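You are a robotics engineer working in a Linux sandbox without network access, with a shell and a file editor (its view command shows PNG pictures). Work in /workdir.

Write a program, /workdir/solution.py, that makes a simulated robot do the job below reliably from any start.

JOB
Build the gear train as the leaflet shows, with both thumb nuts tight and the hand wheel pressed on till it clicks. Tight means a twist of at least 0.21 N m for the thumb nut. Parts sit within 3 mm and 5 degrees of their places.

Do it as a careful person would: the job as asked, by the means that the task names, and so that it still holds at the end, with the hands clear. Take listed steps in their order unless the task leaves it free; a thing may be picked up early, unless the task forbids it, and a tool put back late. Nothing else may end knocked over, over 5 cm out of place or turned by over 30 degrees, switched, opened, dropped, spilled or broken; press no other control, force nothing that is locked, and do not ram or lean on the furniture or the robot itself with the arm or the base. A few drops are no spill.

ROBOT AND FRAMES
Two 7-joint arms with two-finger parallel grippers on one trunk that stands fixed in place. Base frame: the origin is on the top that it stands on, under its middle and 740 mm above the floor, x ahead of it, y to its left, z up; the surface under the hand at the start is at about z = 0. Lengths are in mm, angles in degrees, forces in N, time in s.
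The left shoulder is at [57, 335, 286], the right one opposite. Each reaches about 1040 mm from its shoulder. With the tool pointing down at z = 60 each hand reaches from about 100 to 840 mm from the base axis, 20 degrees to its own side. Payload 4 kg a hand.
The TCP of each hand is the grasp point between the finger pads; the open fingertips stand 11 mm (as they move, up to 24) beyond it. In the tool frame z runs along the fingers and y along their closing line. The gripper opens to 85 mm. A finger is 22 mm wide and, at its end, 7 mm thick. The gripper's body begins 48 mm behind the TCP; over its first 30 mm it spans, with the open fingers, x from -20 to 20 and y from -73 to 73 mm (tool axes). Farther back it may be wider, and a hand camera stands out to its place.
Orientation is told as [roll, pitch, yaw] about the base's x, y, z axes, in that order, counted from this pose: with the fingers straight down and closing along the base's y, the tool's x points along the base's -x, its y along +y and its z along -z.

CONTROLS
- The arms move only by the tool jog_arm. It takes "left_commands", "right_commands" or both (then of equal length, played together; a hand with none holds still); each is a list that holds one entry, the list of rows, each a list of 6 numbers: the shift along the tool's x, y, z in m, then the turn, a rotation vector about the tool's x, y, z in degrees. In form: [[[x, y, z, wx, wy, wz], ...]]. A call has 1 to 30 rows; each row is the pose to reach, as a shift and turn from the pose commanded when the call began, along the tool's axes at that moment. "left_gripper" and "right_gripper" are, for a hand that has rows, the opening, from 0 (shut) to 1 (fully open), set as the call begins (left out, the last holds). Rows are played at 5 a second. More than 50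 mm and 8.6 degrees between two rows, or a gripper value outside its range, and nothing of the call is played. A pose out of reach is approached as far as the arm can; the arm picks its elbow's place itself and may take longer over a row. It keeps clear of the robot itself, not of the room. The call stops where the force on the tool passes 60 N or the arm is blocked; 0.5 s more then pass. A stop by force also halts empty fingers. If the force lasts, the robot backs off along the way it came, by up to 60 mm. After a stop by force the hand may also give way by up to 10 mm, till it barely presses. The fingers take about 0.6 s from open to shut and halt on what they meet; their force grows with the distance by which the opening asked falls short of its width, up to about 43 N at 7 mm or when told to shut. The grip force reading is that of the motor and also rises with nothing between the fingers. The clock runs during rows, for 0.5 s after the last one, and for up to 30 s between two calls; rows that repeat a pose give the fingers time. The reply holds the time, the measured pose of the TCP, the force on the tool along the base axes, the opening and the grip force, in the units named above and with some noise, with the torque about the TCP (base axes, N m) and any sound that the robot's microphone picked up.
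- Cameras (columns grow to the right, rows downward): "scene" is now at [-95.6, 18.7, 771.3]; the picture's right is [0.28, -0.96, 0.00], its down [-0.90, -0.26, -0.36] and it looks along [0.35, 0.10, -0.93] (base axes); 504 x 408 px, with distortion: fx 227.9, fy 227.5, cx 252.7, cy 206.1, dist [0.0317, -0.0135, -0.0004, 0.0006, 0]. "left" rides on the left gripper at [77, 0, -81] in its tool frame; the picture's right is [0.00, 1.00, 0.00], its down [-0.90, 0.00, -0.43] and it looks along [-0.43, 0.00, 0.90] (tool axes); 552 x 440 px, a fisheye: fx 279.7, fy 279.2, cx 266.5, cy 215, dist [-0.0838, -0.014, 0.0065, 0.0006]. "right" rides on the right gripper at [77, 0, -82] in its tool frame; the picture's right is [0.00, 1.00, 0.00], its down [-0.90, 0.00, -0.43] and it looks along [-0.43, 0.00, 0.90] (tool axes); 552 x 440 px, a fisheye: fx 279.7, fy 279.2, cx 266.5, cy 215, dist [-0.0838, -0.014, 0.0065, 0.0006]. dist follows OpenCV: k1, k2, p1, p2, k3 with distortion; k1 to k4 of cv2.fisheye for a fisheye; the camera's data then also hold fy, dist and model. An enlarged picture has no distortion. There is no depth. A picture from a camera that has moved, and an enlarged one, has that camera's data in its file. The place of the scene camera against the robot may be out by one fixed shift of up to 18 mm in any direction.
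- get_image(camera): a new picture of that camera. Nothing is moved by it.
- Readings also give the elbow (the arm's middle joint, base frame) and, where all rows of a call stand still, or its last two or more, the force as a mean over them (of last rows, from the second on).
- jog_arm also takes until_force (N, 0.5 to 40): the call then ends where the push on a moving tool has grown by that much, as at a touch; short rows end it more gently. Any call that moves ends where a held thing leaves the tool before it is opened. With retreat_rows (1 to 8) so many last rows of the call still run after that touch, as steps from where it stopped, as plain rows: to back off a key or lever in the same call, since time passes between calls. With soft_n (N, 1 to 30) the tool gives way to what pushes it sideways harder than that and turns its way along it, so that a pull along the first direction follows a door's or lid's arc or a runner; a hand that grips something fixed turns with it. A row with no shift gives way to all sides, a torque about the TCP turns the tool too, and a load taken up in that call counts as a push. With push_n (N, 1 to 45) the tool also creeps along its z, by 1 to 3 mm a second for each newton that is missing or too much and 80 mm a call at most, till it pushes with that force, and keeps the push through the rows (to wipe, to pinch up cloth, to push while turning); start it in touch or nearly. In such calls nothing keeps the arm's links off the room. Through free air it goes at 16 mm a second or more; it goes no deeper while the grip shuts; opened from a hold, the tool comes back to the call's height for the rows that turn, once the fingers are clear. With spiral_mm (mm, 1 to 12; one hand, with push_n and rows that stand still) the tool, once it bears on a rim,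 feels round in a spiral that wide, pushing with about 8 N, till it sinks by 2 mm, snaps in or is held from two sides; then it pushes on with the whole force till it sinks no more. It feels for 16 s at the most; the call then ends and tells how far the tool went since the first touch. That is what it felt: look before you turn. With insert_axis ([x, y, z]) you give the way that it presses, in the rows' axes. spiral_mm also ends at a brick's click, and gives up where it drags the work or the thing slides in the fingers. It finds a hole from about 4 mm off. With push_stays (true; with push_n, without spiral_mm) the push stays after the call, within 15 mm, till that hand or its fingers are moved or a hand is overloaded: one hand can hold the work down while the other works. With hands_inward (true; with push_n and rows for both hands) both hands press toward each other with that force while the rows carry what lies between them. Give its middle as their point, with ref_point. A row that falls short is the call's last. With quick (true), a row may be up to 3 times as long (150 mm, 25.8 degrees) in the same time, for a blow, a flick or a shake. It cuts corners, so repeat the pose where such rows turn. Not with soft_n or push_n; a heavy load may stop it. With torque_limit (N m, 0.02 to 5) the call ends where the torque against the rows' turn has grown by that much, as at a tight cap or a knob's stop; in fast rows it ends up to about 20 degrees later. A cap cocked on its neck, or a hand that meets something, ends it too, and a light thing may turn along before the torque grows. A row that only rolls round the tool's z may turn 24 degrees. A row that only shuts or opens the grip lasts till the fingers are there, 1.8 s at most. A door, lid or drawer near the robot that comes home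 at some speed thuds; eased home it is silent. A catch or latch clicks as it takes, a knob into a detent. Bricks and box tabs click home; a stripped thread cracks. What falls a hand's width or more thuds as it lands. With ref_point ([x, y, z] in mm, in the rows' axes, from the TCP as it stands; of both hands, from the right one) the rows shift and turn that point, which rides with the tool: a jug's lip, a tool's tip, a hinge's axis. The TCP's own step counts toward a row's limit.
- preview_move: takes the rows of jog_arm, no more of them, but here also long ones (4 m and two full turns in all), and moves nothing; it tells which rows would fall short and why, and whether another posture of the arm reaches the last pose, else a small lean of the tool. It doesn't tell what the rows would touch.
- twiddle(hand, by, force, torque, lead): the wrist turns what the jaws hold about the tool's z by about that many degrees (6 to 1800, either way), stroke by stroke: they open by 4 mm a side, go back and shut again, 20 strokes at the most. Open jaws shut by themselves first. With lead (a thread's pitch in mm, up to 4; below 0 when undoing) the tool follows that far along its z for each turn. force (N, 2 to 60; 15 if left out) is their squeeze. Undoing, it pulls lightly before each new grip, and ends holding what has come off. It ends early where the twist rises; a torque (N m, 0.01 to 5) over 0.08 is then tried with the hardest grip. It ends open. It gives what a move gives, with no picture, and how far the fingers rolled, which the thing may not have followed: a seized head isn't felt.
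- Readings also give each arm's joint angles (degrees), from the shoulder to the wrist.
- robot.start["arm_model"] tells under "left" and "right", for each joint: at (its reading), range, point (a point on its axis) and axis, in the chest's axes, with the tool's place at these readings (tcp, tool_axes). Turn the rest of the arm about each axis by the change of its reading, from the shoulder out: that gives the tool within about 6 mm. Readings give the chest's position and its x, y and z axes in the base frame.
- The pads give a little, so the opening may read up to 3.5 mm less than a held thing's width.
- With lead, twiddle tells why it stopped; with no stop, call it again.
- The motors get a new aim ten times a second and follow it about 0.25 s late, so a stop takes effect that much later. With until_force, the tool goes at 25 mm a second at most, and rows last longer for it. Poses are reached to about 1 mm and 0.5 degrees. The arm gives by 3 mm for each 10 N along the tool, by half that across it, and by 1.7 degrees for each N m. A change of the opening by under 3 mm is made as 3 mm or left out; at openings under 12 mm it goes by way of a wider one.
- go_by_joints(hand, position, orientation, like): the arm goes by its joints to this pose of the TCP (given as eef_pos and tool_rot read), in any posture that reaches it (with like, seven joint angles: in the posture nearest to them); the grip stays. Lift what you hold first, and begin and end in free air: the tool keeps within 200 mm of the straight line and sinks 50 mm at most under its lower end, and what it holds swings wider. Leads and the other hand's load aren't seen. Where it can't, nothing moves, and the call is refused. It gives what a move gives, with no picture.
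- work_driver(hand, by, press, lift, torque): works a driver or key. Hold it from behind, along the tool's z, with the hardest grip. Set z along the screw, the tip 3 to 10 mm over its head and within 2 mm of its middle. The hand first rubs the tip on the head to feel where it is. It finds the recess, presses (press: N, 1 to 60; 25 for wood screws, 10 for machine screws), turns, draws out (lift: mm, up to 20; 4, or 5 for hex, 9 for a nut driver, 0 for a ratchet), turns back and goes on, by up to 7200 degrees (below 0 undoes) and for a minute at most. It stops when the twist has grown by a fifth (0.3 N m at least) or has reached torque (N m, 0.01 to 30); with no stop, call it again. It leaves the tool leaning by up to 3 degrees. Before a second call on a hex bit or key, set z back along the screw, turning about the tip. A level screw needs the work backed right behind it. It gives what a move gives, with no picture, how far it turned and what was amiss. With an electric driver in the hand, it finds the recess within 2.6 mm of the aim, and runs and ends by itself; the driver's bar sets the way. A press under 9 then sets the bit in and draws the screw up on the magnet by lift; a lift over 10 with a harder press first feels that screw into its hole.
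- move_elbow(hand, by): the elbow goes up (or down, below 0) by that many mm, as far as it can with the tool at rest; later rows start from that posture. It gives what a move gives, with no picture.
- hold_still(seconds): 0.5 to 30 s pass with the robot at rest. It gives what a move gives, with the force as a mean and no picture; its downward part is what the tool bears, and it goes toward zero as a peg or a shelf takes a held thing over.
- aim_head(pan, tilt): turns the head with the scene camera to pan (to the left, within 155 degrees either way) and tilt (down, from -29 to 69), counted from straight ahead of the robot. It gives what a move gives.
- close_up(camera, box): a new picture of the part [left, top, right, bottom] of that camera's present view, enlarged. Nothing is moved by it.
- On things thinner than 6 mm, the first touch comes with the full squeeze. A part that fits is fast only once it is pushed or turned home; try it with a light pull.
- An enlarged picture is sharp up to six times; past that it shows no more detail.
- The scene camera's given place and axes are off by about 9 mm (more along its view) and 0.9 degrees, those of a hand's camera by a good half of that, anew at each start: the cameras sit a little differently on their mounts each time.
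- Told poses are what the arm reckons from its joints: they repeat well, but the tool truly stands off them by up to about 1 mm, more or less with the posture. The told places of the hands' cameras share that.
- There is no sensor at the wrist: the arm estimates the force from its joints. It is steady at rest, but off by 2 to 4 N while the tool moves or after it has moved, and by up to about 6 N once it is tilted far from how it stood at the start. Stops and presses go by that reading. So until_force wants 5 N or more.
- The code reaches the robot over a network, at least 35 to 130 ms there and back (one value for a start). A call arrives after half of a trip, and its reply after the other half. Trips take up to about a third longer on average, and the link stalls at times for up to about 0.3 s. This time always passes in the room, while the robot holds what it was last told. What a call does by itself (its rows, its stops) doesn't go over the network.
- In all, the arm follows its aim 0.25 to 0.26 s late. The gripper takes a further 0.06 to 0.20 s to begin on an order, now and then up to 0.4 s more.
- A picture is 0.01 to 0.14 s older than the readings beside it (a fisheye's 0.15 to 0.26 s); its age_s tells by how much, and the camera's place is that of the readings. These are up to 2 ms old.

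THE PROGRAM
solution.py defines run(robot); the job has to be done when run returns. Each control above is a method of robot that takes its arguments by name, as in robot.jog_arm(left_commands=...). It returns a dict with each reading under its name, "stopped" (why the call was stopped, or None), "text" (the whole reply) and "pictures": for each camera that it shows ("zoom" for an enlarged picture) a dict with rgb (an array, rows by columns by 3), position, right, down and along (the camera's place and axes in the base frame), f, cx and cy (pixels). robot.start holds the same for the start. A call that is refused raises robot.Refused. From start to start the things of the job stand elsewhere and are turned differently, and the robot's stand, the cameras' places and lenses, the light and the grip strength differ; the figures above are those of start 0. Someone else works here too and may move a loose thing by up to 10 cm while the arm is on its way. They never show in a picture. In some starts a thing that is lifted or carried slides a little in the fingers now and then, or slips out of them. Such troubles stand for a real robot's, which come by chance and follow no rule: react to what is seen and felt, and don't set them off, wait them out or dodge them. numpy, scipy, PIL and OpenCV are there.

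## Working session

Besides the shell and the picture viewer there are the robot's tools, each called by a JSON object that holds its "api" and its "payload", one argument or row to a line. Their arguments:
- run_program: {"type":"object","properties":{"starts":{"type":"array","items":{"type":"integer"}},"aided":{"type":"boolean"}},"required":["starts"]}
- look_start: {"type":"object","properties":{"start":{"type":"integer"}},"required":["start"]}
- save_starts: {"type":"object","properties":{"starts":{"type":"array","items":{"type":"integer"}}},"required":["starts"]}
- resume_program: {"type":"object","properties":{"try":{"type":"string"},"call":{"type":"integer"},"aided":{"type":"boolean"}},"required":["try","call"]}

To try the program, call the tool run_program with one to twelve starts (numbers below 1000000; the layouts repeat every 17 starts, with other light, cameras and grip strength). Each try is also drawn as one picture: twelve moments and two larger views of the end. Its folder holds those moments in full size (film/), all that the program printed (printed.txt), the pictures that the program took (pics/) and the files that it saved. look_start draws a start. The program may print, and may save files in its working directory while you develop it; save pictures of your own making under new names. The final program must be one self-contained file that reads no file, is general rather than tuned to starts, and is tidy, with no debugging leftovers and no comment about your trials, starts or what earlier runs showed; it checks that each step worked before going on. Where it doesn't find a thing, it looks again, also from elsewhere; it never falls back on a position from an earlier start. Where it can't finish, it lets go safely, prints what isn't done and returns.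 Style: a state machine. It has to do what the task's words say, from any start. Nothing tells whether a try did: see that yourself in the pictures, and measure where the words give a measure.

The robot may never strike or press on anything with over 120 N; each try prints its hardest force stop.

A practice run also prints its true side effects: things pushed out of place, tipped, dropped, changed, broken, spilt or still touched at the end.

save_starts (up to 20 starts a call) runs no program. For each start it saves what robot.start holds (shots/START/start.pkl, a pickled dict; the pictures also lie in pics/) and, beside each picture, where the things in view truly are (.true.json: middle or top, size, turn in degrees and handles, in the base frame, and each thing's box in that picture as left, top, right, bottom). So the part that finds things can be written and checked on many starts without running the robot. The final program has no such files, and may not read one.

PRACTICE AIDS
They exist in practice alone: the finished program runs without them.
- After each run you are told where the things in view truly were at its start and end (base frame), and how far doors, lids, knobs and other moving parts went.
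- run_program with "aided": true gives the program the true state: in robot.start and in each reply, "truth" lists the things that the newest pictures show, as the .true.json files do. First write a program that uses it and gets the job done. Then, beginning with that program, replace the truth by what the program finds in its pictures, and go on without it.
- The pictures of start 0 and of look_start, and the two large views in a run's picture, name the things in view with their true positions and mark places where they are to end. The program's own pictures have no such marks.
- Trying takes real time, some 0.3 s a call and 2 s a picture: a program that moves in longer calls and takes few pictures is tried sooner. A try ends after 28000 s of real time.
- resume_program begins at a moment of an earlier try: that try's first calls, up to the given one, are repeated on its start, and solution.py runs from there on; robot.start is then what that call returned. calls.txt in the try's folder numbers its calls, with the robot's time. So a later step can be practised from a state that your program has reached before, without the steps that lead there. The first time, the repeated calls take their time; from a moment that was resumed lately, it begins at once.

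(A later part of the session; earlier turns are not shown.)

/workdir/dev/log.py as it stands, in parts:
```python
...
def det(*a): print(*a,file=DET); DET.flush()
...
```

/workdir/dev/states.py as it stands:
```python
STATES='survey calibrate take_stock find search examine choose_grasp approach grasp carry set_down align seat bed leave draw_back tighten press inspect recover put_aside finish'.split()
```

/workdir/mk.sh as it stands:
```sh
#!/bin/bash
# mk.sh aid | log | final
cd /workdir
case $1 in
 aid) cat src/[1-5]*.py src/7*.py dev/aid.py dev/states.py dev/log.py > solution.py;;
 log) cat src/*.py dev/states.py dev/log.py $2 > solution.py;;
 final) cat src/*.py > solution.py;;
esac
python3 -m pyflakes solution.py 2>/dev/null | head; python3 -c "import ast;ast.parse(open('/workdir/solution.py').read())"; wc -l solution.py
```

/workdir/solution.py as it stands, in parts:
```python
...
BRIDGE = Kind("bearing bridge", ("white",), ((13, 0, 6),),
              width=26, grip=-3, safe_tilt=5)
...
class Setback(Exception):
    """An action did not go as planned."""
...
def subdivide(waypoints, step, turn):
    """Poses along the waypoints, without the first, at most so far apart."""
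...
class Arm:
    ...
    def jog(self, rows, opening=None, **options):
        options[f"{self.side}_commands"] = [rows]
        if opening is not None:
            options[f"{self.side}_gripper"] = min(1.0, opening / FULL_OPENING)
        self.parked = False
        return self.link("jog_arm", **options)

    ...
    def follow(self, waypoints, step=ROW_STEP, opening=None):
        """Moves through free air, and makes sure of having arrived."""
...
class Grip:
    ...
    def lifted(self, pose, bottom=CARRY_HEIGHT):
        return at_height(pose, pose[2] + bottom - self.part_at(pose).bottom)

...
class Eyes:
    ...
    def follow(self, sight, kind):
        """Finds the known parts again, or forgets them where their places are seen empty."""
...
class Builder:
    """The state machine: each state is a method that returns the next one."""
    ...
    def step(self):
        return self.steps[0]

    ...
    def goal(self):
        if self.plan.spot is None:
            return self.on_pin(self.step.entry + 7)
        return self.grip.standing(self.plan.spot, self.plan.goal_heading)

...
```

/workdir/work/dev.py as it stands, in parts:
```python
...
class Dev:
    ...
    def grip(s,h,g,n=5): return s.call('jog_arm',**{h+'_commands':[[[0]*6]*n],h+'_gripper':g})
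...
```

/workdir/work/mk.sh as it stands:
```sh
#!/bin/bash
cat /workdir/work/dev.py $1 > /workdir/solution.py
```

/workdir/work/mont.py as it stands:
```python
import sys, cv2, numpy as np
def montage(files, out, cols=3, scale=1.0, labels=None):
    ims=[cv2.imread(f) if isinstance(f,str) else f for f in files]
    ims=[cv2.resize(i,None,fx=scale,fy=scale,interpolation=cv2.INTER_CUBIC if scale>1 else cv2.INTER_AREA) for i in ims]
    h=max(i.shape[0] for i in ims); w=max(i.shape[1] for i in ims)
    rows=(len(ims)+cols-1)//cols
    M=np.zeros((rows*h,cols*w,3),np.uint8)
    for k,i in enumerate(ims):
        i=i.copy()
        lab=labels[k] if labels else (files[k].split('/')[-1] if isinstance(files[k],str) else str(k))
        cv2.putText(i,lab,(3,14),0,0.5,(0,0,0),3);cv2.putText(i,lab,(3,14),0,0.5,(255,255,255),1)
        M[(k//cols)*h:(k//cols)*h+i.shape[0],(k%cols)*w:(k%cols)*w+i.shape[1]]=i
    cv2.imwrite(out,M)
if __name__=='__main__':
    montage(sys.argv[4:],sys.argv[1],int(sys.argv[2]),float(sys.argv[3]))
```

{"api": "run_program", "payload": {
  "starts": [205,206,207,208,209,210,211,212,213,214,215,216]
}}

```text
start 205: the program ran to its end; ended at 1081 s after 454 calls; force stops 0; side effects: none; picture: runs/034_start205/film.png
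truly, at the start (base frame, mm): red gear middle [496.0, 290.0, 20.0], turned -148.0 degrees; yellow gear middle [187.0, 225.0, 20.0], turned 69.0 degrees; green gear middle [424.0, 358.0, 15.0], turned 123.0 degrees; short spacer middle [582.0, 302.0, 5.0], turned 52.0 degrees; blue pinion middle [376.0, -7.0, 32.0], turned -30.0 degrees; long pillar middle [167.0, -178.0, 21.0], turned 56.0 degrees; long pillar middle [135.0, 141.0, 21.0], turned -15.0 degrees; bearing bridge middle [361.0, 64.0, 19.0], turned -135.0 degrees; thumb nut middle [217.0, -140.0, 8.0], turned 106.0 degrees; thumb nut middle [42.0, 65.0, 8.0], turned -146.0 degrees; hand wheel middle [262.0, -93.0, 11.0], turned -70.0 degrees; leaflet middle [504.0, -63.0, 133.0], turned -135.0 degrees
truly, at the end (base frame, mm): red gear middle [339.0, 162.0, 32.0], turned -103.0 degrees; yellow gear middle [314.0, 136.0, 32.0], turned 55.0 degrees; green gear middle [288.0, 111.0, 37.0], turned 168.0 degrees; short spacer middle [288.0, 111.0, 17.0], turned 98.0 degrees; blue pinion middle [262.0, 86.0, 44.0], turned -76.0 degrees; long pillar middle [231.0, 54.0, 31.0], turned -4.0 degrees; long pillar middle [370.0, 193.0, 31.0], turned -45.0 degrees; bearing bridge middle [301.0, 123.0, 56.0], turned -135.0 degrees; thumb nut middle [231.0, 54.0, 66.0], turned 56.0 degrees; thumb nut middle [370.0, 193.0, 66.0], turned 171.0 degrees; hand wheel middle [262.0, 86.0, 77.0], turned -130.0 degrees; filament spool middle [283.0, -735.0, 33.0], turned 45.0 degrees
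truly, parts that move: cordless heat gun power switch turns from -12 (shut) to 12 (open) degrees: -12 at the start, -12 to -12 on the way, -12 at the end

start 206: the program ran to its end; ended at 1095 s after 479 calls; force stops 0; side effects: none; picture: runs/034_start206/film.png
truly, at the start (base frame, mm): red gear middle [514.0, 227.0, 20.0], turned -25.0 degrees; yellow gear middle [401.0, 408.0, 20.0], turned -168.0 degrees; green gear middle [157.0, 196.0, 15.0], turned -157.0 degrees; short spacer middle [314.0, 353.0, 5.0], turned 136.0 degrees; blue pinion middle [245.0, 154.0, 32.0], turned 101.0 degrees; long pillar middle [89.0, -19.0, 21.0], turned -178.0 degrees; long pillar middle [113.0, 118.0, 21.0], turned 18.0 degrees; bearing bridge middle [325.0, 28.0, 19.0], turned -135.0 degrees; thumb nut middle [212.0, -99.0, 8.0], turned 50.0 degrees; thumb nut middle [308.0, -58.0, 8.0], turned -179.0 degrees; hand wheel middle [171.0, -191.0, 11.0], turned 143.0 degrees; leaflet middle [465.0, -104.0, 133.0], turned -133.0 degrees
truly, at the end (base frame, mm): red gear middle [303.0, 127.0, 32.0], turned 34.0 degrees; yellow gear middle [278.0, 101.0, 32.0], turned 35.0 degrees; green gear middle [252.0, 76.0, 37.0], turned 168.0 degrees; short spacer middle [253.0, 76.0, 17.0], turned 91.0 degrees; blue pinion middle [227.0, 50.0, 44.0], turned 71.0 degrees; long pillar middle [196.0, 19.0, 31.0], turned -120.0 degrees; long pillar middle [335.0, 158.0, 31.0], turned -26.0 degrees; bearing bridge middle [266.0, 89.0, 56.0], turned -135.0 degrees; thumb nut middle [196.0, 19.0, 66.0], turned -13.0 degrees; thumb nut middle [334.0, 158.0, 66.0], turned 117.0 degrees; hand wheel middle [227.0, 50.0, 77.0], turned 82.0 degrees; filament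 spool middle [247.0, -771.0, 33.0], turned 45.0 degrees; build plate middle [439.0, -623.0, 20.0], turned 45.0 degrees
truly, parts that move: cordless heat gun power switch turns from -12 (shut) to 12 (open) degrees: -12 at the start, -12 to -12 on the way, -12 at the end

start 207: the program ran to its end; ended at 1178 s after 539 calls; force stops 0; side effects: none; picture: runs/034_start207/film.png
truly, at the start (base frame, mm): red gear middle [329.0, 368.0, 20.0], turned -55.0 degrees; yellow gear middle [243.0, 577.0, 20.0], turned -163.0 degrees; green gear middle [226.0, 460.0, 15.0], turned -154.0 degrees; short spacer middle [138.0, 327.0, 5.0], turned -103.0 degrees; blue pinion middle [373.0, 96.0, 32.0], turned -89.0 degrees; long pillar middle [354.0, 305.0, 21.0], turned -85.0 degrees; long pillar middle [357.0, 140.0, 21.0], turned -163.0 degrees; bearing bridge middle [310.0, 200.0, 19.0], turned -90.0 degrees; thumb nut middle [48.0, 201.0, 8.0], turned -26.0 degrees; thumb nut middle [322.0, 6.0, 8.0], turned -162.0 degrees; hand wheel middle [171.0, -153.0, 11.0], turned -86.0 degrees; leaflet middle [510.0, 215.0, 133.0], turned -89.0 degrees
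truly, at the end (base frame, mm): red gear middle [225.0, 254.0, 32.0], turned -40.0 degrees; yellow gear middle [225.0, 218.0, 32.0], turned 101.0 degrees; green gear middle [225.0, 182.0, 37.0], turned 101.0 degrees; short spacer middle [225.0, 182.0, 17.0], turned 56.0 degrees; blue pinion middle [225.0, 146.0, 44.0], turned -59.0 degrees; long pillar middle [225.0, 298.0, 31.0], turned -12.0 degrees; long pillar middle [225.0, 102.0, 31.0], turned 109.0 degrees; bearing bridge middle [225.0, 201.0, 56.0], turned -90.0 degrees; thumb nut middle [225.0, 298.0, 66.0], turned -143.0 degrees; thumb nut middle [225.0, 102.0, 66.0], turned -127.0 degrees; hand wheel middle [225.0, 146.0, 77.0], turned -100.0 degrees; stepper driver middle [104.0, -770.0, 16.0], turned -90.0 degrees; stepper driver middle [156.0, -795.0, 16.0], turned 90.0 degrees; fan bridge middle [222.0, -805.0, 24.0], turned -90.0 degrees; stepper driver middle [104.0, -820.0, 16.0], turned 90.0 degrees; stepper driver middle [156.0, -845.0, 16.0], turned -90.0 degrees
truly, parts that move: cordless heat gun power switch turns from -12 (shut) to 12 (open) degrees: -12 at the start, -12 to -12 on the way, -12 at the end

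start 208: the program ran to its end; ended at 995 s after 426 calls; force stops 0; side effects: none; picture: runs/034_start208/film.png
truly, at the start (base frame, mm): red gear middle [162.0, -274.0, 20.0], turned -42.0 degrees; yellow gear middle [89.0, 84.0, 20.0], turned -88.0 degrees; green gear middle [197.0, -17.0, 15.0], turned 115.0 degrees; short spacer middle [26.0, -138.0, 5.0], turned 18.0 degrees; blue pinion middle [181.0, -183.0, 32.0], turned -146.0 degrees; long pillar middle [518.0, -190.0, 21.0], turned -30.0 degrees; long pillar middle [342.0, -377.0, 21.0], turned 58.0 degrees; bearing bridge middle [361.0, -134.0, 19.0], turned -45.0 degrees; thumb nut middle [451.0, -156.0, 8.0], turned -128.0 degrees; thumb nut middle [411.0, -451.0, 8.0], turned 109.0 degrees; hand wheel middle [579.0, -322.0, 11.0], turned 165.0 degrees; leaflet middle [501.0, 6.0, 133.0], turned -45.0 degrees; cordless heat gun power switch middle [738.0, 199.0, 195.0], turned to -12.0 degrees (shut -12.0, open 12.0)
truly, at the end (base frame, mm): red gear middle [262.0, -156.0, 32.0], turned -73.0 degrees; yellow gear middle [288.0, -181.0, 32.0], turned 158.0 degrees; green gear middle [314.0, -207.0, 37.0], turned 161.0 degrees; short spacer middle [314.0, -207.0, 17.0], turned 84.0 degrees; blue pinion middle [339.0, -233.0, 44.0], turned -116.0 degrees; long pillar middle [370.0, -264.0, 31.0], turned 45.0 degrees; long pillar middle [232.0, -125.0, 31.0], turned -154.0 degrees; bearing bridge middle [301.0, -195.0, 56.0], turned -45.0 degrees; thumb nut middle [231.0, -125.0, 66.0], turned -46.0 degrees; thumb nut middle [370.0, -264.0, 66.0], turned 88.0 degrees; hand wheel middle [339.0, -233.0, 77.0], turned 121.0 degrees
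truly, parts that move: cordless heat gun power switch turns from -12 (shut) to 12 (open) degrees: -12 at the start, -12 to -12 on the way, -12 at the end

start 209: the program ran to its end; ended at 954 s after 413 calls; force stops 0; side effects: none; picture: runs/034_start209/film.png
truly, at the start (base frame, mm): red gear middle [225.0, 259.0, 20.0], turned 138.0 degrees; yellow gear middle [111.0, 8.0, 20.0], turned -75.0 degrees; green gear middle [180.0, 93.0, 15.0], turned 11.0 degrees; short spacer middle [188.0, -6.0, 5.0], turned 22.0 degrees; blue pinion middle [494.0, -470.0, 32.0], turned 149.0 degrees; long pillar middle [461.0, -84.0, 21.0], turned 92.0 degrees; long pillar middle [526.0, -210.0, 21.0], turned -161.0 degrees; bearing bridge middle [361.0, -64.0, 19.0], turned -45.0 degrees; thumb nut middle [497.0, -135.0, 8.0], turned 6.0 degrees; thumb nut middle [289.0, -270.0, 8.0], turned -140.0 degrees; hand wheel middle [246.0, -221.0, 11.0], turned 92.0 degrees; leaflet middle [540.0, 28.0, 133.0], turned -44.0 degrees; cordless heat gun power switch middle [738.0, 270.0, 195.0], turned to -12.0 degrees (shut -12.0, open 12.0)
truly, at the end (base frame, mm): red gear middle [262.0, -86.0, 32.0], turned -166.0 degrees; yellow gear middle [288.0, -111.0, 32.0], turned -158.0 degrees; green gear middle [313.0, -136.0, 37.0], turned -107.0 degrees; short spacer middle [313.0, -136.0, 17.0], turned 30.0 degrees; blue pinion middle [339.0, -162.0, 44.0], turned 130.0 degrees; long pillar middle [231.0, -54.0, 31.0], turned -132.0 degrees; long pillar middle [370.0, -193.0, 31.0], turned 139.0 degrees; bearing bridge middle [300.0, -123.0, 56.0], turned -45.0 degrees; thumb nut middle [370.0, -193.0, 66.0], turned 54.0 degrees; thumb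 nut middle [231.0, -54.0, 66.0], turned -118.0 degrees; hand wheel middle [339.0, -162.0, 77.0], turned 122.0 degrees
truly, parts that move: cordless heat gun power switch turns from -12 (shut) to 12 (open) degrees: -12 at the start, -12 to -12 on the way, -12 at the end

start 210: the program ran to its end; ended at 1029 s after 424 calls; force stops 0; side effects: none; picture: runs/034_start210/film.png
truly, at the start (base frame, mm): red gear middle [170.0, 12.0, 20.0], turned -139.0 degrees; yellow gear middle [136.0, 109.0, 20.0], turned -8.0 degrees; green gear middle [112.0, -138.0, 15.0], turned 133.0 degrees; short spacer middle [295.0, 3.0, 5.0], turned 40.0 degrees; blue pinion middle [419.0, -112.0, 32.0], turned 53.0 degrees; long pillar middle [287.0, -352.0, 21.0], turned 14.0 degrees; long pillar middle [502.0, -244.0, 21.0], turned 163.0 degrees; bearing bridge middle [361.0, -134.0, 19.0], turned -45.0 degrees; thumb nut middle [376.0, -324.0, 8.0], turned -39.0 degrees; thumb nut middle [198.0, -261.0, 8.0], turned -158.0 degrees; hand wheel middle [445.0, -514.0, 11.0], turned 26.0 degrees; leaflet middle [501.0, 6.0, 133.0], turned -45.0 degrees; cordless heat gun power switch middle [738.0, 199.0, 195.0], turned to -12.0 degrees (shut -12.0, open 12.0)
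truly, at the end (base frame, mm): red gear middle [262.0, -156.0, 32.0], turned -112.0 degrees; yellow gear middle [288.0, -181.0, 32.0], turned -127.0 degrees; green gear middle [313.0, -207.0, 37.0], turned -172.0 degrees; short spacer middle [313.0, -207.0, 17.0], turned 113.0 degrees; blue pinion middle [339.0, -233.0, 44.0], turned 83.0 degrees; long pillar middle [231.0, -125.0, 31.0], turned 55.0 degrees; long pillar middle [370.0, -264.0, 31.0], turned 109.0 degrees; bearing bridge middle [301.0, -195.0, 56.0], turned -45.0 degrees; thumb nut middle [370.0, -264.0, 66.0], turned -24.0 degrees; thumb nut middle [231.0, -125.0, 66.0], turned -137.0 degrees; hand wheel middle [339.0, -233.0, 77.0], turned 12.0 degrees
truly, parts that move: cordless heat gun power switch turns from -12 (shut) to 12 (open) degrees: -12 at the start, -12 to -12 on the way, -12 at the end

start 211: the program ran to its end; ended at 1047 s after 416 calls; force stops 0; side effects: none; picture: runs/034_start211/film.png
truly, at the start (base frame, mm): red gear middle [462.0, 255.0, 20.0], turned -41.0 degrees; yellow gear middle [167.0, 189.0, 20.0], turned -60.0 degrees; green gear middle [321.0, 301.0, 15.0], turned -167.0 degrees; short spacer middle [576.0, 302.0, 5.0], turned -73.0 degrees; blue pinion middle [2.0, -109.0, 32.0], turned -71.0 degrees; long pillar middle [227.0, -84.0, 21.0], turned 13.0 degrees; long pillar middle [381.0, 2.0, 21.0], turned -177.0 degrees; bearing bridge middle [361.0, 64.0, 19.0], turned -135.0 degrees; thumb nut middle [233.0, 228.0, 8.0], turned -50.0 degrees; thumb nut middle [111.0, 112.0, 8.0], turned -78.0 degrees; hand wheel middle [209.0, -179.0, 11.0], turned -114.0 degrees; leaflet middle [508.0, -68.0, 133.0], turned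 -134.0 degrees
truly, at the end (base frame, mm): red gear middle [339.0, 162.0, 32.0], turned 21.0 degrees; yellow gear middle [313.0, 137.0, 32.0], turned -89.0 degrees; green gear middle [288.0, 111.0, 37.0], turned -119.0 degrees; short spacer middle [288.0, 111.0, 17.0], turned -23.0 degrees; long pillar middle [231.0, 55.0, 31.0], turned -47.0 degrees; long pillar middle [370.0, 193.0, 31.0], turned 65.0 degrees; bearing bridge middle [300.0, 123.0, 56.0], turned -135.0 degrees; thumb nut middle [370.0, 193.0, 66.0], turned -83.0 degrees; thumb nut middle [231.0, 54.0, 66.0], turned -133.0 degrees; hand wheel middle [262.0, 86.0, 77.0], turned -175.0 degrees; filament spool middle [283.0, -735.0, 33.0], turned 45.0 degrees
truly, parts that move: cordless heat gun power switch turns from -12 (shut) to 12 (open) degrees: -12 at the start, -12 to -12 on the way, -12 at the end

start 212: the program ran to its end; ended at 1073 s after 443 calls; force stops 0; side effects: none; picture: runs/034_start212/film.png
truly, at the start (base frame, mm): red gear middle [467.0, 246.0, 20.0], turned -90.0 degrees; yellow gear middle [352.0, 276.0, 20.0], turned 71.0 degrees; green gear middle [164.0, 104.0, 15.0], turned 132.0 degrees; short spacer middle [649.0, 197.0, 5.0], turned 16.0 degrees; blue pinion middle [208.0, 150.0, 32.0], turned -31.0 degrees; long pillar middle [26.0, -81.0, 21.0], turned 120.0 degrees; long pillar middle [131.0, 26.0, 21.0], turned -67.0 degrees; bearing bridge middle [361.0, 64.0, 19.0], turned -135.0 degrees; thumb nut middle [241.0, -138.0, 8.0], turned -116.0 degrees; thumb nut middle [290.0, -89.0, 8.0], turned -94.0 degrees; hand wheel middle [30.0, -206.0, 11.0], turned 131.0 degrees; leaflet middle [506.0, -79.0, 133.0], turned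 -136.0 degrees; cordless heat gun power switch middle [694.0, -314.0, 195.0], turned to -12.0 degrees (shut -12.0, open 12.0); cordless heat gun middle [675.0, -355.0, 99.0], turned -115.0 degrees
truly, at the end (base frame, mm): red gear middle [339.0, 162.0, 32.0], turned -34.0 degrees; yellow gear middle [314.0, 136.0, 32.0], turned 134.0 degrees; green gear middle [288.0, 111.0, 37.0], turned 119.0 degrees; short spacer middle [288.0, 111.0, 17.0], turned 58.0 degrees; blue pinion middle [262.0, 86.0, 44.0], turned -49.0 degrees; long pillar middle [231.0, 55.0, 31.0], turned 96.0 degrees; long pillar middle [370.0, 194.0, 31.0], turned -79.0 degrees; bearing bridge middle [300.0, 124.0, 56.0], turned -135.0 degrees; thumb nut middle [231.0, 54.0, 66.0], turned 162.0 degrees; thumb nut middle [370.0, 193.0, 66.0], turned -176.0 degrees; hand wheel middle [262.0, 86.0, 77.0], turned 104.0 degrees; filament spool middle [283.0, -735.0, 33.0], turned 45.0 degrees
truly, parts that move: cordless heat gun power switch turns from -12 (shut) to 12 (open) degrees: -12 at the start, -12 to -12 on the way, -12 at the end

start 213: the program ran to its end; ended at 1175 s after 501 calls; force stops 0; side effects: none; picture: runs/034_start213/film.png
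truly, at the start (base frame, mm): red gear middle [158.0, 223.0, 20.0], turned -38.0 degrees; yellow gear middle [384.0, 184.0, 20.0], turned 23.0 degrees; green gear middle [477.0, 246.0, 15.0], turned 128.0 degrees; short spacer middle [289.0, 264.0, 5.0], turned 56.0 degrees; blue pinion middle [179.0, 160.0, 32.0], turned 38.0 degrees; long pillar middle [272.0, -106.0, 21.0], turned -38.0 degrees; long pillar middle [185.0, -149.0, 21.0], turned 96.0 degrees; bearing bridge middle [290.0, -7.0, 19.0], turned -135.0 degrees; thumb nut middle [148.0, -239.0, 8.0], turned -17.0 degrees; thumb nut middle [-3.0, -268.0, 8.0], turned -29.0 degrees; hand wheel middle [64.0, 62.0, 11.0], turned -118.0 degrees; leaflet middle [436.0, -129.0, 133.0], turned -133.0 degrees; cordless heat gun power switch middle [623.0, -385.0, 195.0], turned to -12.0 degrees (shut -12.0, open 12.0)
truly, at the end (base frame, mm): red gear middle [268.0, 91.0, 32.0], turned -64.0 degrees; yellow gear middle [243.0, 66.0, 32.0], turned 9.0 degrees; green gear middle [217.0, 40.0, 37.0], turned 12.0 degrees; short spacer middle [217.0, 40.0, 17.0], turned 18.0 degrees; blue pinion middle [192.0, 15.0, 44.0], turned 18.0 degrees; long pillar middle [299.0, 123.0, 31.0], turned -111.0 degrees; long pillar middle [160.0, -16.0, 31.0], turned 35.0 degrees; bearing bridge middle [230.0, 52.0, 56.0], turned -135.0 degrees; thumb nut middle [299.0, 122.0, 66.0], turned 13.0 degrees; thumb nut middle [161.0, -16.0, 66.0], turned 47.0 degrees; hand wheel middle [192.0, 15.0, 77.0], turned -138.0 degrees; filament spool middle [212.0, -806.0, 33.0], turned 45.0 degrees; build plate middle [404.0, -658.0, 20.0], turned 45.0 degrees
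truly, parts that move: cordless heat gun power switch turns from -12 (shut) to 12 (open) degrees: -12 at the start, -12 to -12 on the way, -12 at the end

start 214: the program ran to its end; ended at 1264 s after 561 calls; force stops 0; side effects: none; picture: runs/034_start214/film.png
truly, at the start (base frame, mm): red gear middle [502.0, 298.0, 20.0], turned 93.0 degrees; yellow gear middle [233.0, 219.0, 20.0], turned -130.0 degrees; green gear middle [238.0, 407.0, 15.0], turned -33.0 degrees; short spacer middle [498.0, 159.0, 5.0], turned 54.0 degrees; blue pinion middle [136.0, 41.0, 32.0], turned 164.0 degrees; long pillar middle [437.0, 53.0, 21.0], turned -146.0 degrees; long pillar middle [18.0, -114.0, 21.0], turned 17.0 degrees; bearing bridge middle [361.0, 64.0, 19.0], turned -135.0 degrees; thumb nut middle [254.0, -81.0, 8.0], turned -105.0 degrees; thumb nut middle [87.0, -27.0, 8.0], turned 71.0 degrees; hand wheel middle [199.0, -107.0, 11.0], turned 41.0 degrees; leaflet middle [501.0, -77.0, 133.0], turned -135.0 degrees
truly, at the end (base frame, mm): red gear middle [339.0, 162.0, 32.0], turned 140.0 degrees; yellow gear middle [313.0, 137.0, 32.0], turned -148.0 degrees; green gear middle [288.0, 111.0, 37.0], turned -71.0 degrees; short spacer middle [288.0, 111.0, 17.0], turned 57.0 degrees; blue pinion middle [262.0, 86.0, 44.0], turned 151.0 degrees; long pillar middle [370.0, 193.0, 31.0], turned 139.0 degrees; bearing bridge middle [300.0, 123.0, 56.0], turned -135.0 degrees; thumb nut middle [370.0, 193.0, 66.0], turned -132.0 degrees; thumb nut middle [231.0, 54.0, 66.0], turned -103.0 degrees; hand wheel middle [262.0, 86.0, 77.0], turned -17.0 degrees; filament spool middle [283.0, -735.0, 33.0], turned 45.0 degrees
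truly, parts that move: cordless heat gun power switch turns from -12 (shut) to 12 (open) degrees: -12 at the start, -12 to -12 on the way, -12 at the end
thumb nut: it did not reach the table

start 215: the program ran to its end; ended at 1050 s after 428 calls; force stops 0; side effects: none; picture: runs/034_start215/film.png
truly, at the start (base frame, mm): red gear middle [122.0, 182.0, 20.0], turned 4.0 degrees; yellow gear middle [198.0, 262.0, 20.0], turned -30.0 degrees; green gear middle [313.0, 367.0, 15.0], turned -124.0 degrees; short spacer middle [400.0, 30.0, 5.0], turned 129.0 degrees; blue pinion middle [43.0, -180.0, 32.0], turned -162.0 degrees; long pillar middle [258.0, 217.0, 21.0], turned -69.0 degrees; long pillar middle [184.0, -25.0, 27.0], turned -92.0 degrees; bearing bridge middle [361.0, 64.0, 19.0], turned -135.0 degrees; thumb nut middle [365.0, -15.0, 8.0], turned -70.0 degrees; thumb nut middle [263.0, -201.0, 8.0], turned 24.0 degrees; hand wheel middle [98.0, 98.0, 11.0], turned -178.0 degrees; leaflet middle [514.0, -68.0, 133.0], turned -134.0 degrees
truly, at the end (base frame, mm): red gear middle [339.0, 162.0, 32.0], turned -27.0 degrees; yellow gear middle [313.0, 137.0, 32.0], turned -63.0 degrees; green gear middle [288.0, 111.0, 37.0], turned -95.0 degrees; short spacer middle [288.0, 111.0, 17.0], turned 68.0 degrees; blue pinion middle [262.0, 85.0, 44.0], turned -163.0 degrees; long pillar middle [370.0, 193.0, 31.0], turned -101.0 degrees; long pillar middle [231.0, 55.0, 31.0], turned -76.0 degrees; bearing bridge middle [301.0, 125.0, 56.0], turned -135.0 degrees; thumb nut middle [370.0, 193.0, 66.0], turned -149.0 degrees; thumb nut middle [231.0, 54.0, 66.0], turned -1.0 degrees; hand wheel middle [262.0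, 85.0, 77.0], turned 135.0 degrees; filament spool middle [283.0, -735.0, 33.0], turned 45.0 degrees
truly, parts that move: cordless heat gun power switch turns from -12 (shut) to 12 (open) degrees: -12 at the start, -12 to -12 on the way, -12 at the end

start 216: the program ran to its end; ended at 957 s after 390 calls; force stops 0; side effects: none; picture: runs/034_start216/film.png
truly, at the start (base frame, mm): red gear middle [421.0, 345.0, 20.0], turned -49.0 degrees; yellow gear middle [459.0, 427.0, 20.0], turned -180.0 degrees; green gear middle [258.0, 262.0, 15.0], turned 114.0 degrees; short spacer middle [423.0, 266.0, 5.0], turned 136.0 degrees; blue pinion middle [187.0, 177.0, 32.0], turned -10.0 degrees; long pillar middle [102.0, 121.0, 21.0], turned 4.0 degrees; long pillar middle [366.0, -14.0, 21.0], turned -68.0 degrees; bearing bridge middle [361.0, 64.0, 19.0], turned -135.0 degrees; thumb nut middle [432.0, 49.0, 8.0], turned 48.0 degrees; thumb nut middle [283.0, -65.0, 8.0], turned -13.0 degrees; hand wheel middle [113.0, -3.0, 11.0], turned -171.0 degrees; leaflet middle [501.0, -77.0, 133.0], turned -135.0 degrees
truly, at the end (base frame, mm): red gear middle [339.0, 162.0, 32.0], turned -2.0 degrees; yellow gear middle [313.0, 136.0, 32.0], turned -151.0 degrees; green gear middle [288.0, 111.0, 37.0], turned 77.0 degrees; short spacer middle [288.0, 111.0, 17.0], turned -161.0 degrees; blue pinion middle [262.0, 85.0, 44.0], turned -38.0 degrees; long pillar middle [231.0, 54.0, 31.0], turned -41.0 degrees; long pillar middle [370.0, 193.0, 31.0], turned -127.0 degrees; bearing bridge middle [300.0, 123.0, 56.0], turned -135.0 degrees; thumb nut middle [370.0, 193.0, 66.0], turned -28.0 degrees; thumb nut middle [231.0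, 54.0, 66.0], turned -44.0 degrees; hand wheel middle [262.0, 85.0, 77.0], turned -169.0 degrees; filament spool middle [283.0, -735.0, 33.0], turned 45.0 degrees
truly, parts that move: cordless heat gun power switch turns from -12 (shut) to 12 (open) degrees: -12 at the start, -12 to -12 on the way, -12 at the end
```

```bash
cd /workdir; ls runs/034_start214 runs/034_start214/film; grep -n -i "left the tool\|thud\|stopped" runs/034_start214/calls.txt | head; head -5 runs/034_start214/calls.txt
```

```text
runs/034_start214:
calls.txt
film
film.png
pics
printed.txt
solution.py

runs/034_start214/film:
00_0s.png
01_39s.png
02_76s.png
03_116s.png
04_168s.png
05_236s.png
06_327s.png
07_454s.png
08_746s.png
09_878s.png
10_1089s.png
11_1264s.png
1 1.0 s jog_arm
2 4.8 s jog_arm
3 5.6 s move_elbow
4 10.1 s jog_arm
5 14.5 s jog_arm
```

View /workdir/runs/034_start214/film.png

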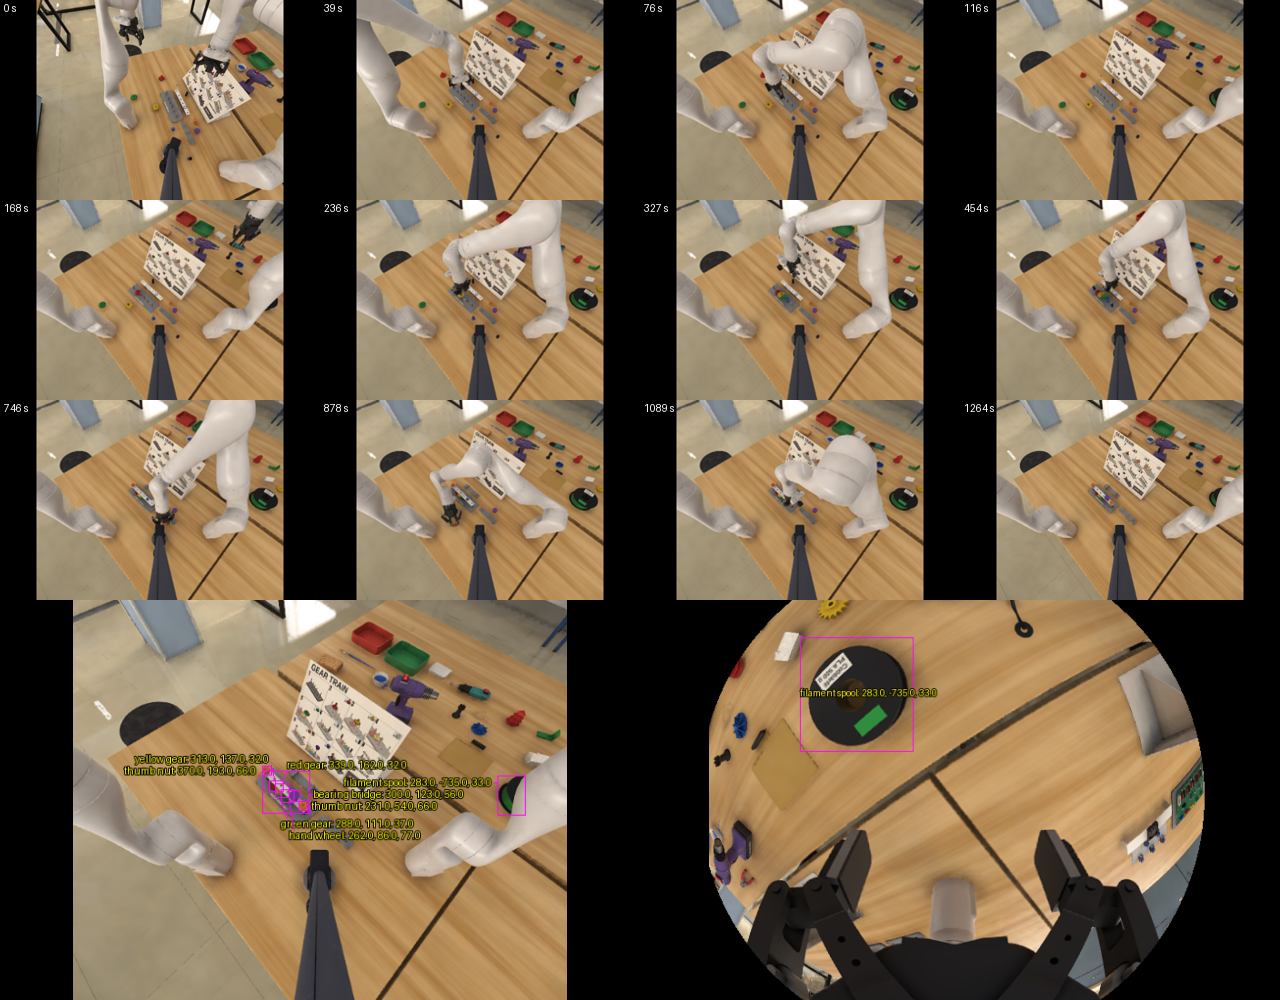

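View /workdir/runs/034_start211/film.png

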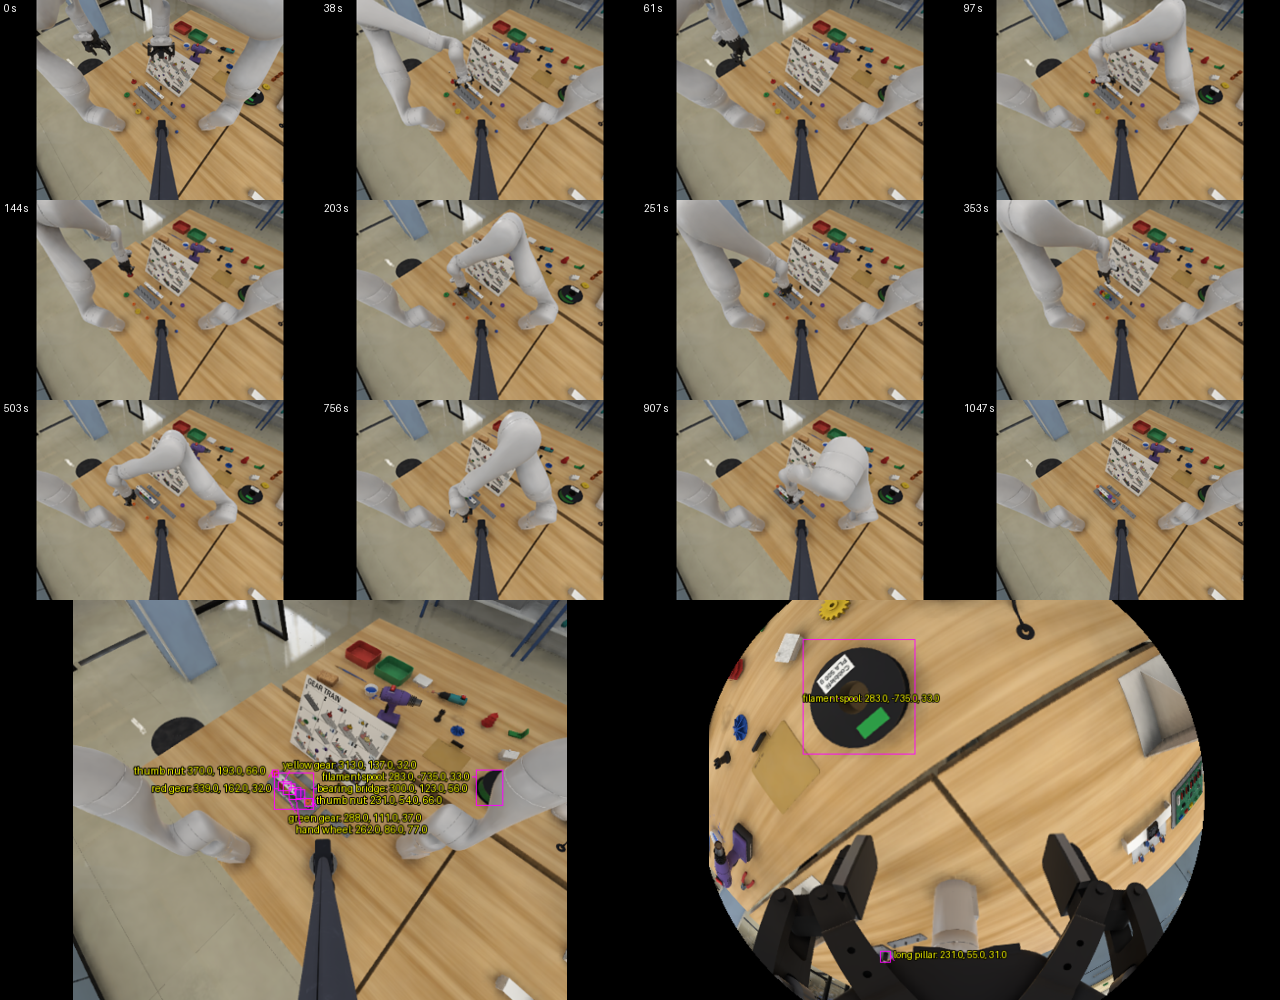

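```bash
cd /workdir/work; cat showp.py; ls ../runs/034_start214/pics | grep png | tr '\n' ' '; echo; ls ../runs/034_start211/pics | grep png | tr '\n' ' '
```

```text
import sys,glob,cv2
from mont import montage
run,cols,scale,*idx=sys.argv[1:]
fs=[f for i in idx for f in sorted(glob.glob(f'/workdir/runs/{run}/pics/{int(i):03d}_*.png'))]
montage([cv2.imread(f) for f in fs],'/workdir/work/m.png',int(cols),float(scale),[f.split('/')[-1][:-4] for f in fs])
000_left.png 000_right.png 000_scene.png 011_scene.png 012_zoom.png 013_zoom.png 024_zoom.png 028_zoom.png 033_zoom.png 037_zoom.png 042_zoom.png 056_zoom.png 060_zoom.png 065_zoom.png 069_zoom.png 074_zoom.png 085_zoom.png 086_zoom.png 087_zoom.png 088_zoom.png 089_zoom.png 090_zoom.png 091_zoom.png 092_zoom.png 103_zoom.png 107_zoom.png 124_zoom.png 141_zoom.png 146_zoom.png 162_zoom.png 168_zoom.png 173_zoom.png 190_zoom.png 196_zoom.png 200_zoom.png 218_zoom.png 222_zoom.png 235_zoom.png 242_zoom.png 246_zoom.png 265_zoom.png 272_zoom.png 276_zoom.png 290_zoom.png 307_zoom.png 312_zoom.png 329_zoom.png 344_zoom.png 348_zoom.png 370_zoom.png 376_zoom.png 380_zoom.png 407_zoom.png 413_zoom.png 418_zoom.png 434_zoom.png 435_zoom.png 436_zoom.png 437_zoom.png 438_zoom.png 439_zoom.png 447_zoom.png 451_zoom.png 456_zoom.png 462_zoom.png 466_zoom.png 482_zoom.png 487_zoom.png 492_zoom.png 499_zoom.png 503_zoom.png 520_zoom.png 525_zoom.png 529_zoom.png 535_zoom.png 539_zoom.png 569_zoom.png 582_zoom.png 586_zoom.png 612_zoom.png 
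000_left.png 000_right.png 000_scene.png 010_scene.png 011_zoom.png 012_zoom.png 022_zoom.png 028_zoom.png 033_zoom.png 037_zoom.png 042_zoom.png 056_zoom.png 060_zoom.png 065_zoom.png 070_zoom.png 074_zoom.png 085_zoom.png 086_zoom.png 087_zoom.png 088_zoom.png 089_zoom.png 090_zoom.png 091_zoom.png 092_zoom.png 103_zoom.png 108_zoom.png 122_zoom.png 139_zoom.png 144_zoom.png 158_zoom.png 173_zoom.png 177_zoom.png 192_zoom.png 198_zoom.png 203_zoom.png 216_zoom.png 223_zoom.png 227_zoom.png 246_zoom.png 254_zoom.png 258_zoom.png 275_zoom.png 283_zoom.png 287_zoom.png 303_zoom.png 320_zoom.png 324_zoom.png 346_zoom.png 352_zoom.png 357_zoom.png 387_zoom.png 393_zoom.png 397_zoom.png 426_zoom.png 439_zoom.png 443_zoom.png 464_zoom.png 
```

```bash
cd /workdir/work; python3 - <<'E'
import cv2
from mont import montage
fs=[f'214/pics/{i}' for i in (329,413,418,447,451,456,482,520,569)]+[f'211/pics/{i}' for i in (246,346,464)]
montage([cv2.resize(cv2.imread(f'/workdir/runs/034_start{f}_zoom.png'),(330,330)) for f in fs],'m.png',4,1,fs)
E
```

```text
(no output)
```

View /workdir/work/m.png

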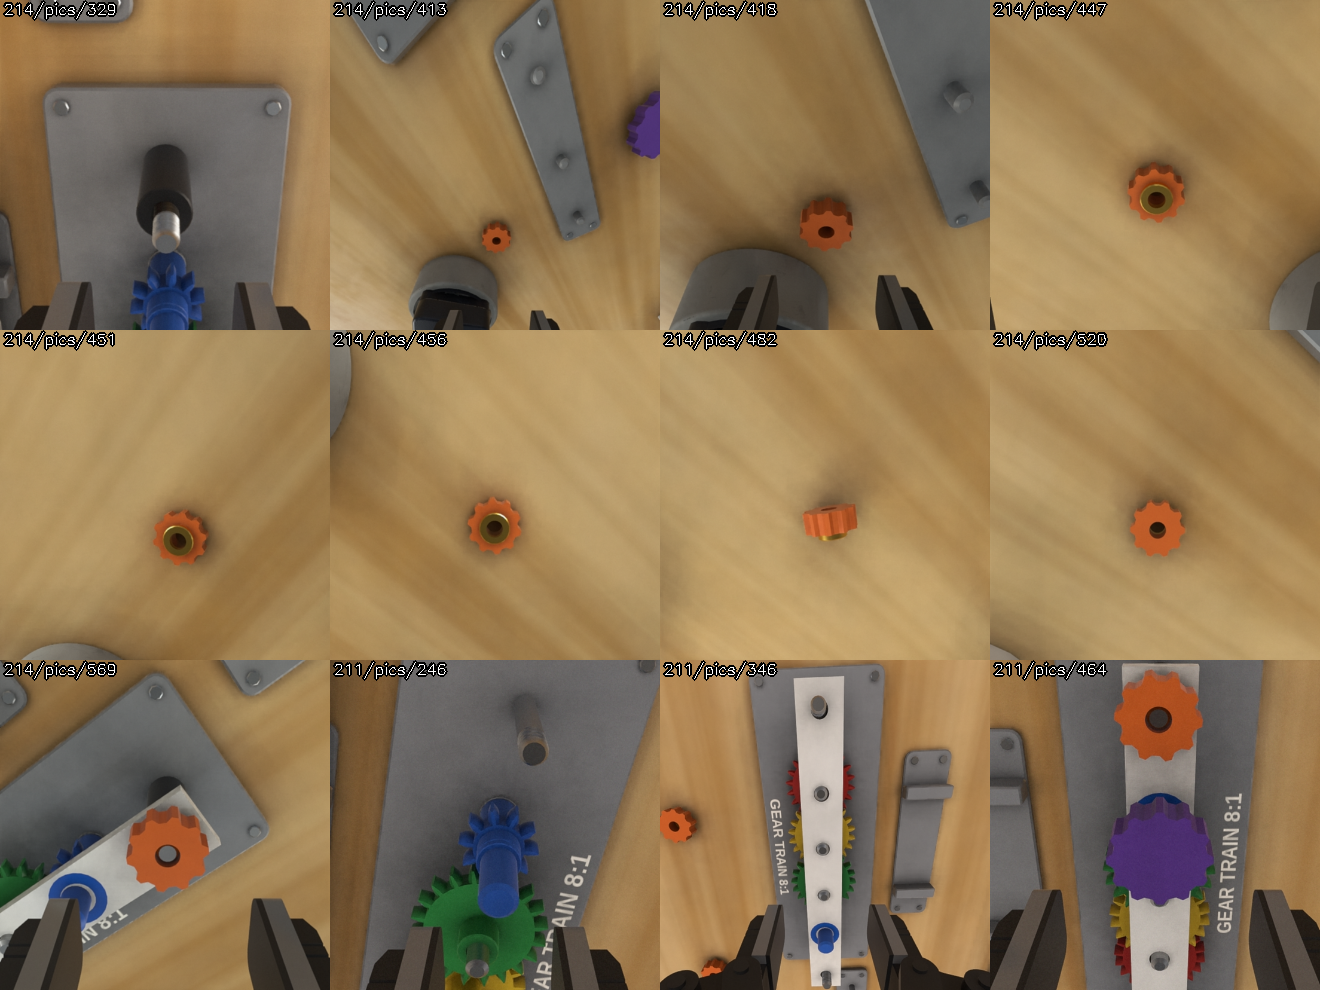

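```bash
cd /workdir; cat > dev/fault4.py <<'E'

# ======== practice only: drop the bridge once, stop after it
_carry=Builder.carry; DONE=[]
def _dropping(self):
    if DONE or self.step.kind is not BRIDGE: return _carry(self)
    DONE.append(1); CUR['state']='drop'
    rng=np.random.default_rng(int(abs(self.arms[0].mount[0])*1e6))
    arm=self.arm; poses=subdivide([arm.pose,self.grip.lifted(self.goal())],15,6)
    k=int(rng.integers(0,len(poses)))
    if k: arm.follow([poses[k-1]])
    rows=arm.rows(poses[k:]); arm.jog(rows+rows[-1:]*8,self.grip.hold.width+4)
    print('DROP',k,'of',len(poses)); det('DROP'); raise Setback('dropped')
Builder.carry=_dropping
_begin=Builder.begin_step
def _b2(self):
    if len(self.steps)<=3: self.steps.clear()
    _begin(self)
Builder.begin_step=_b2
E
./mk.sh log dev/fault4.py
```

```text
2097 solution.py
```

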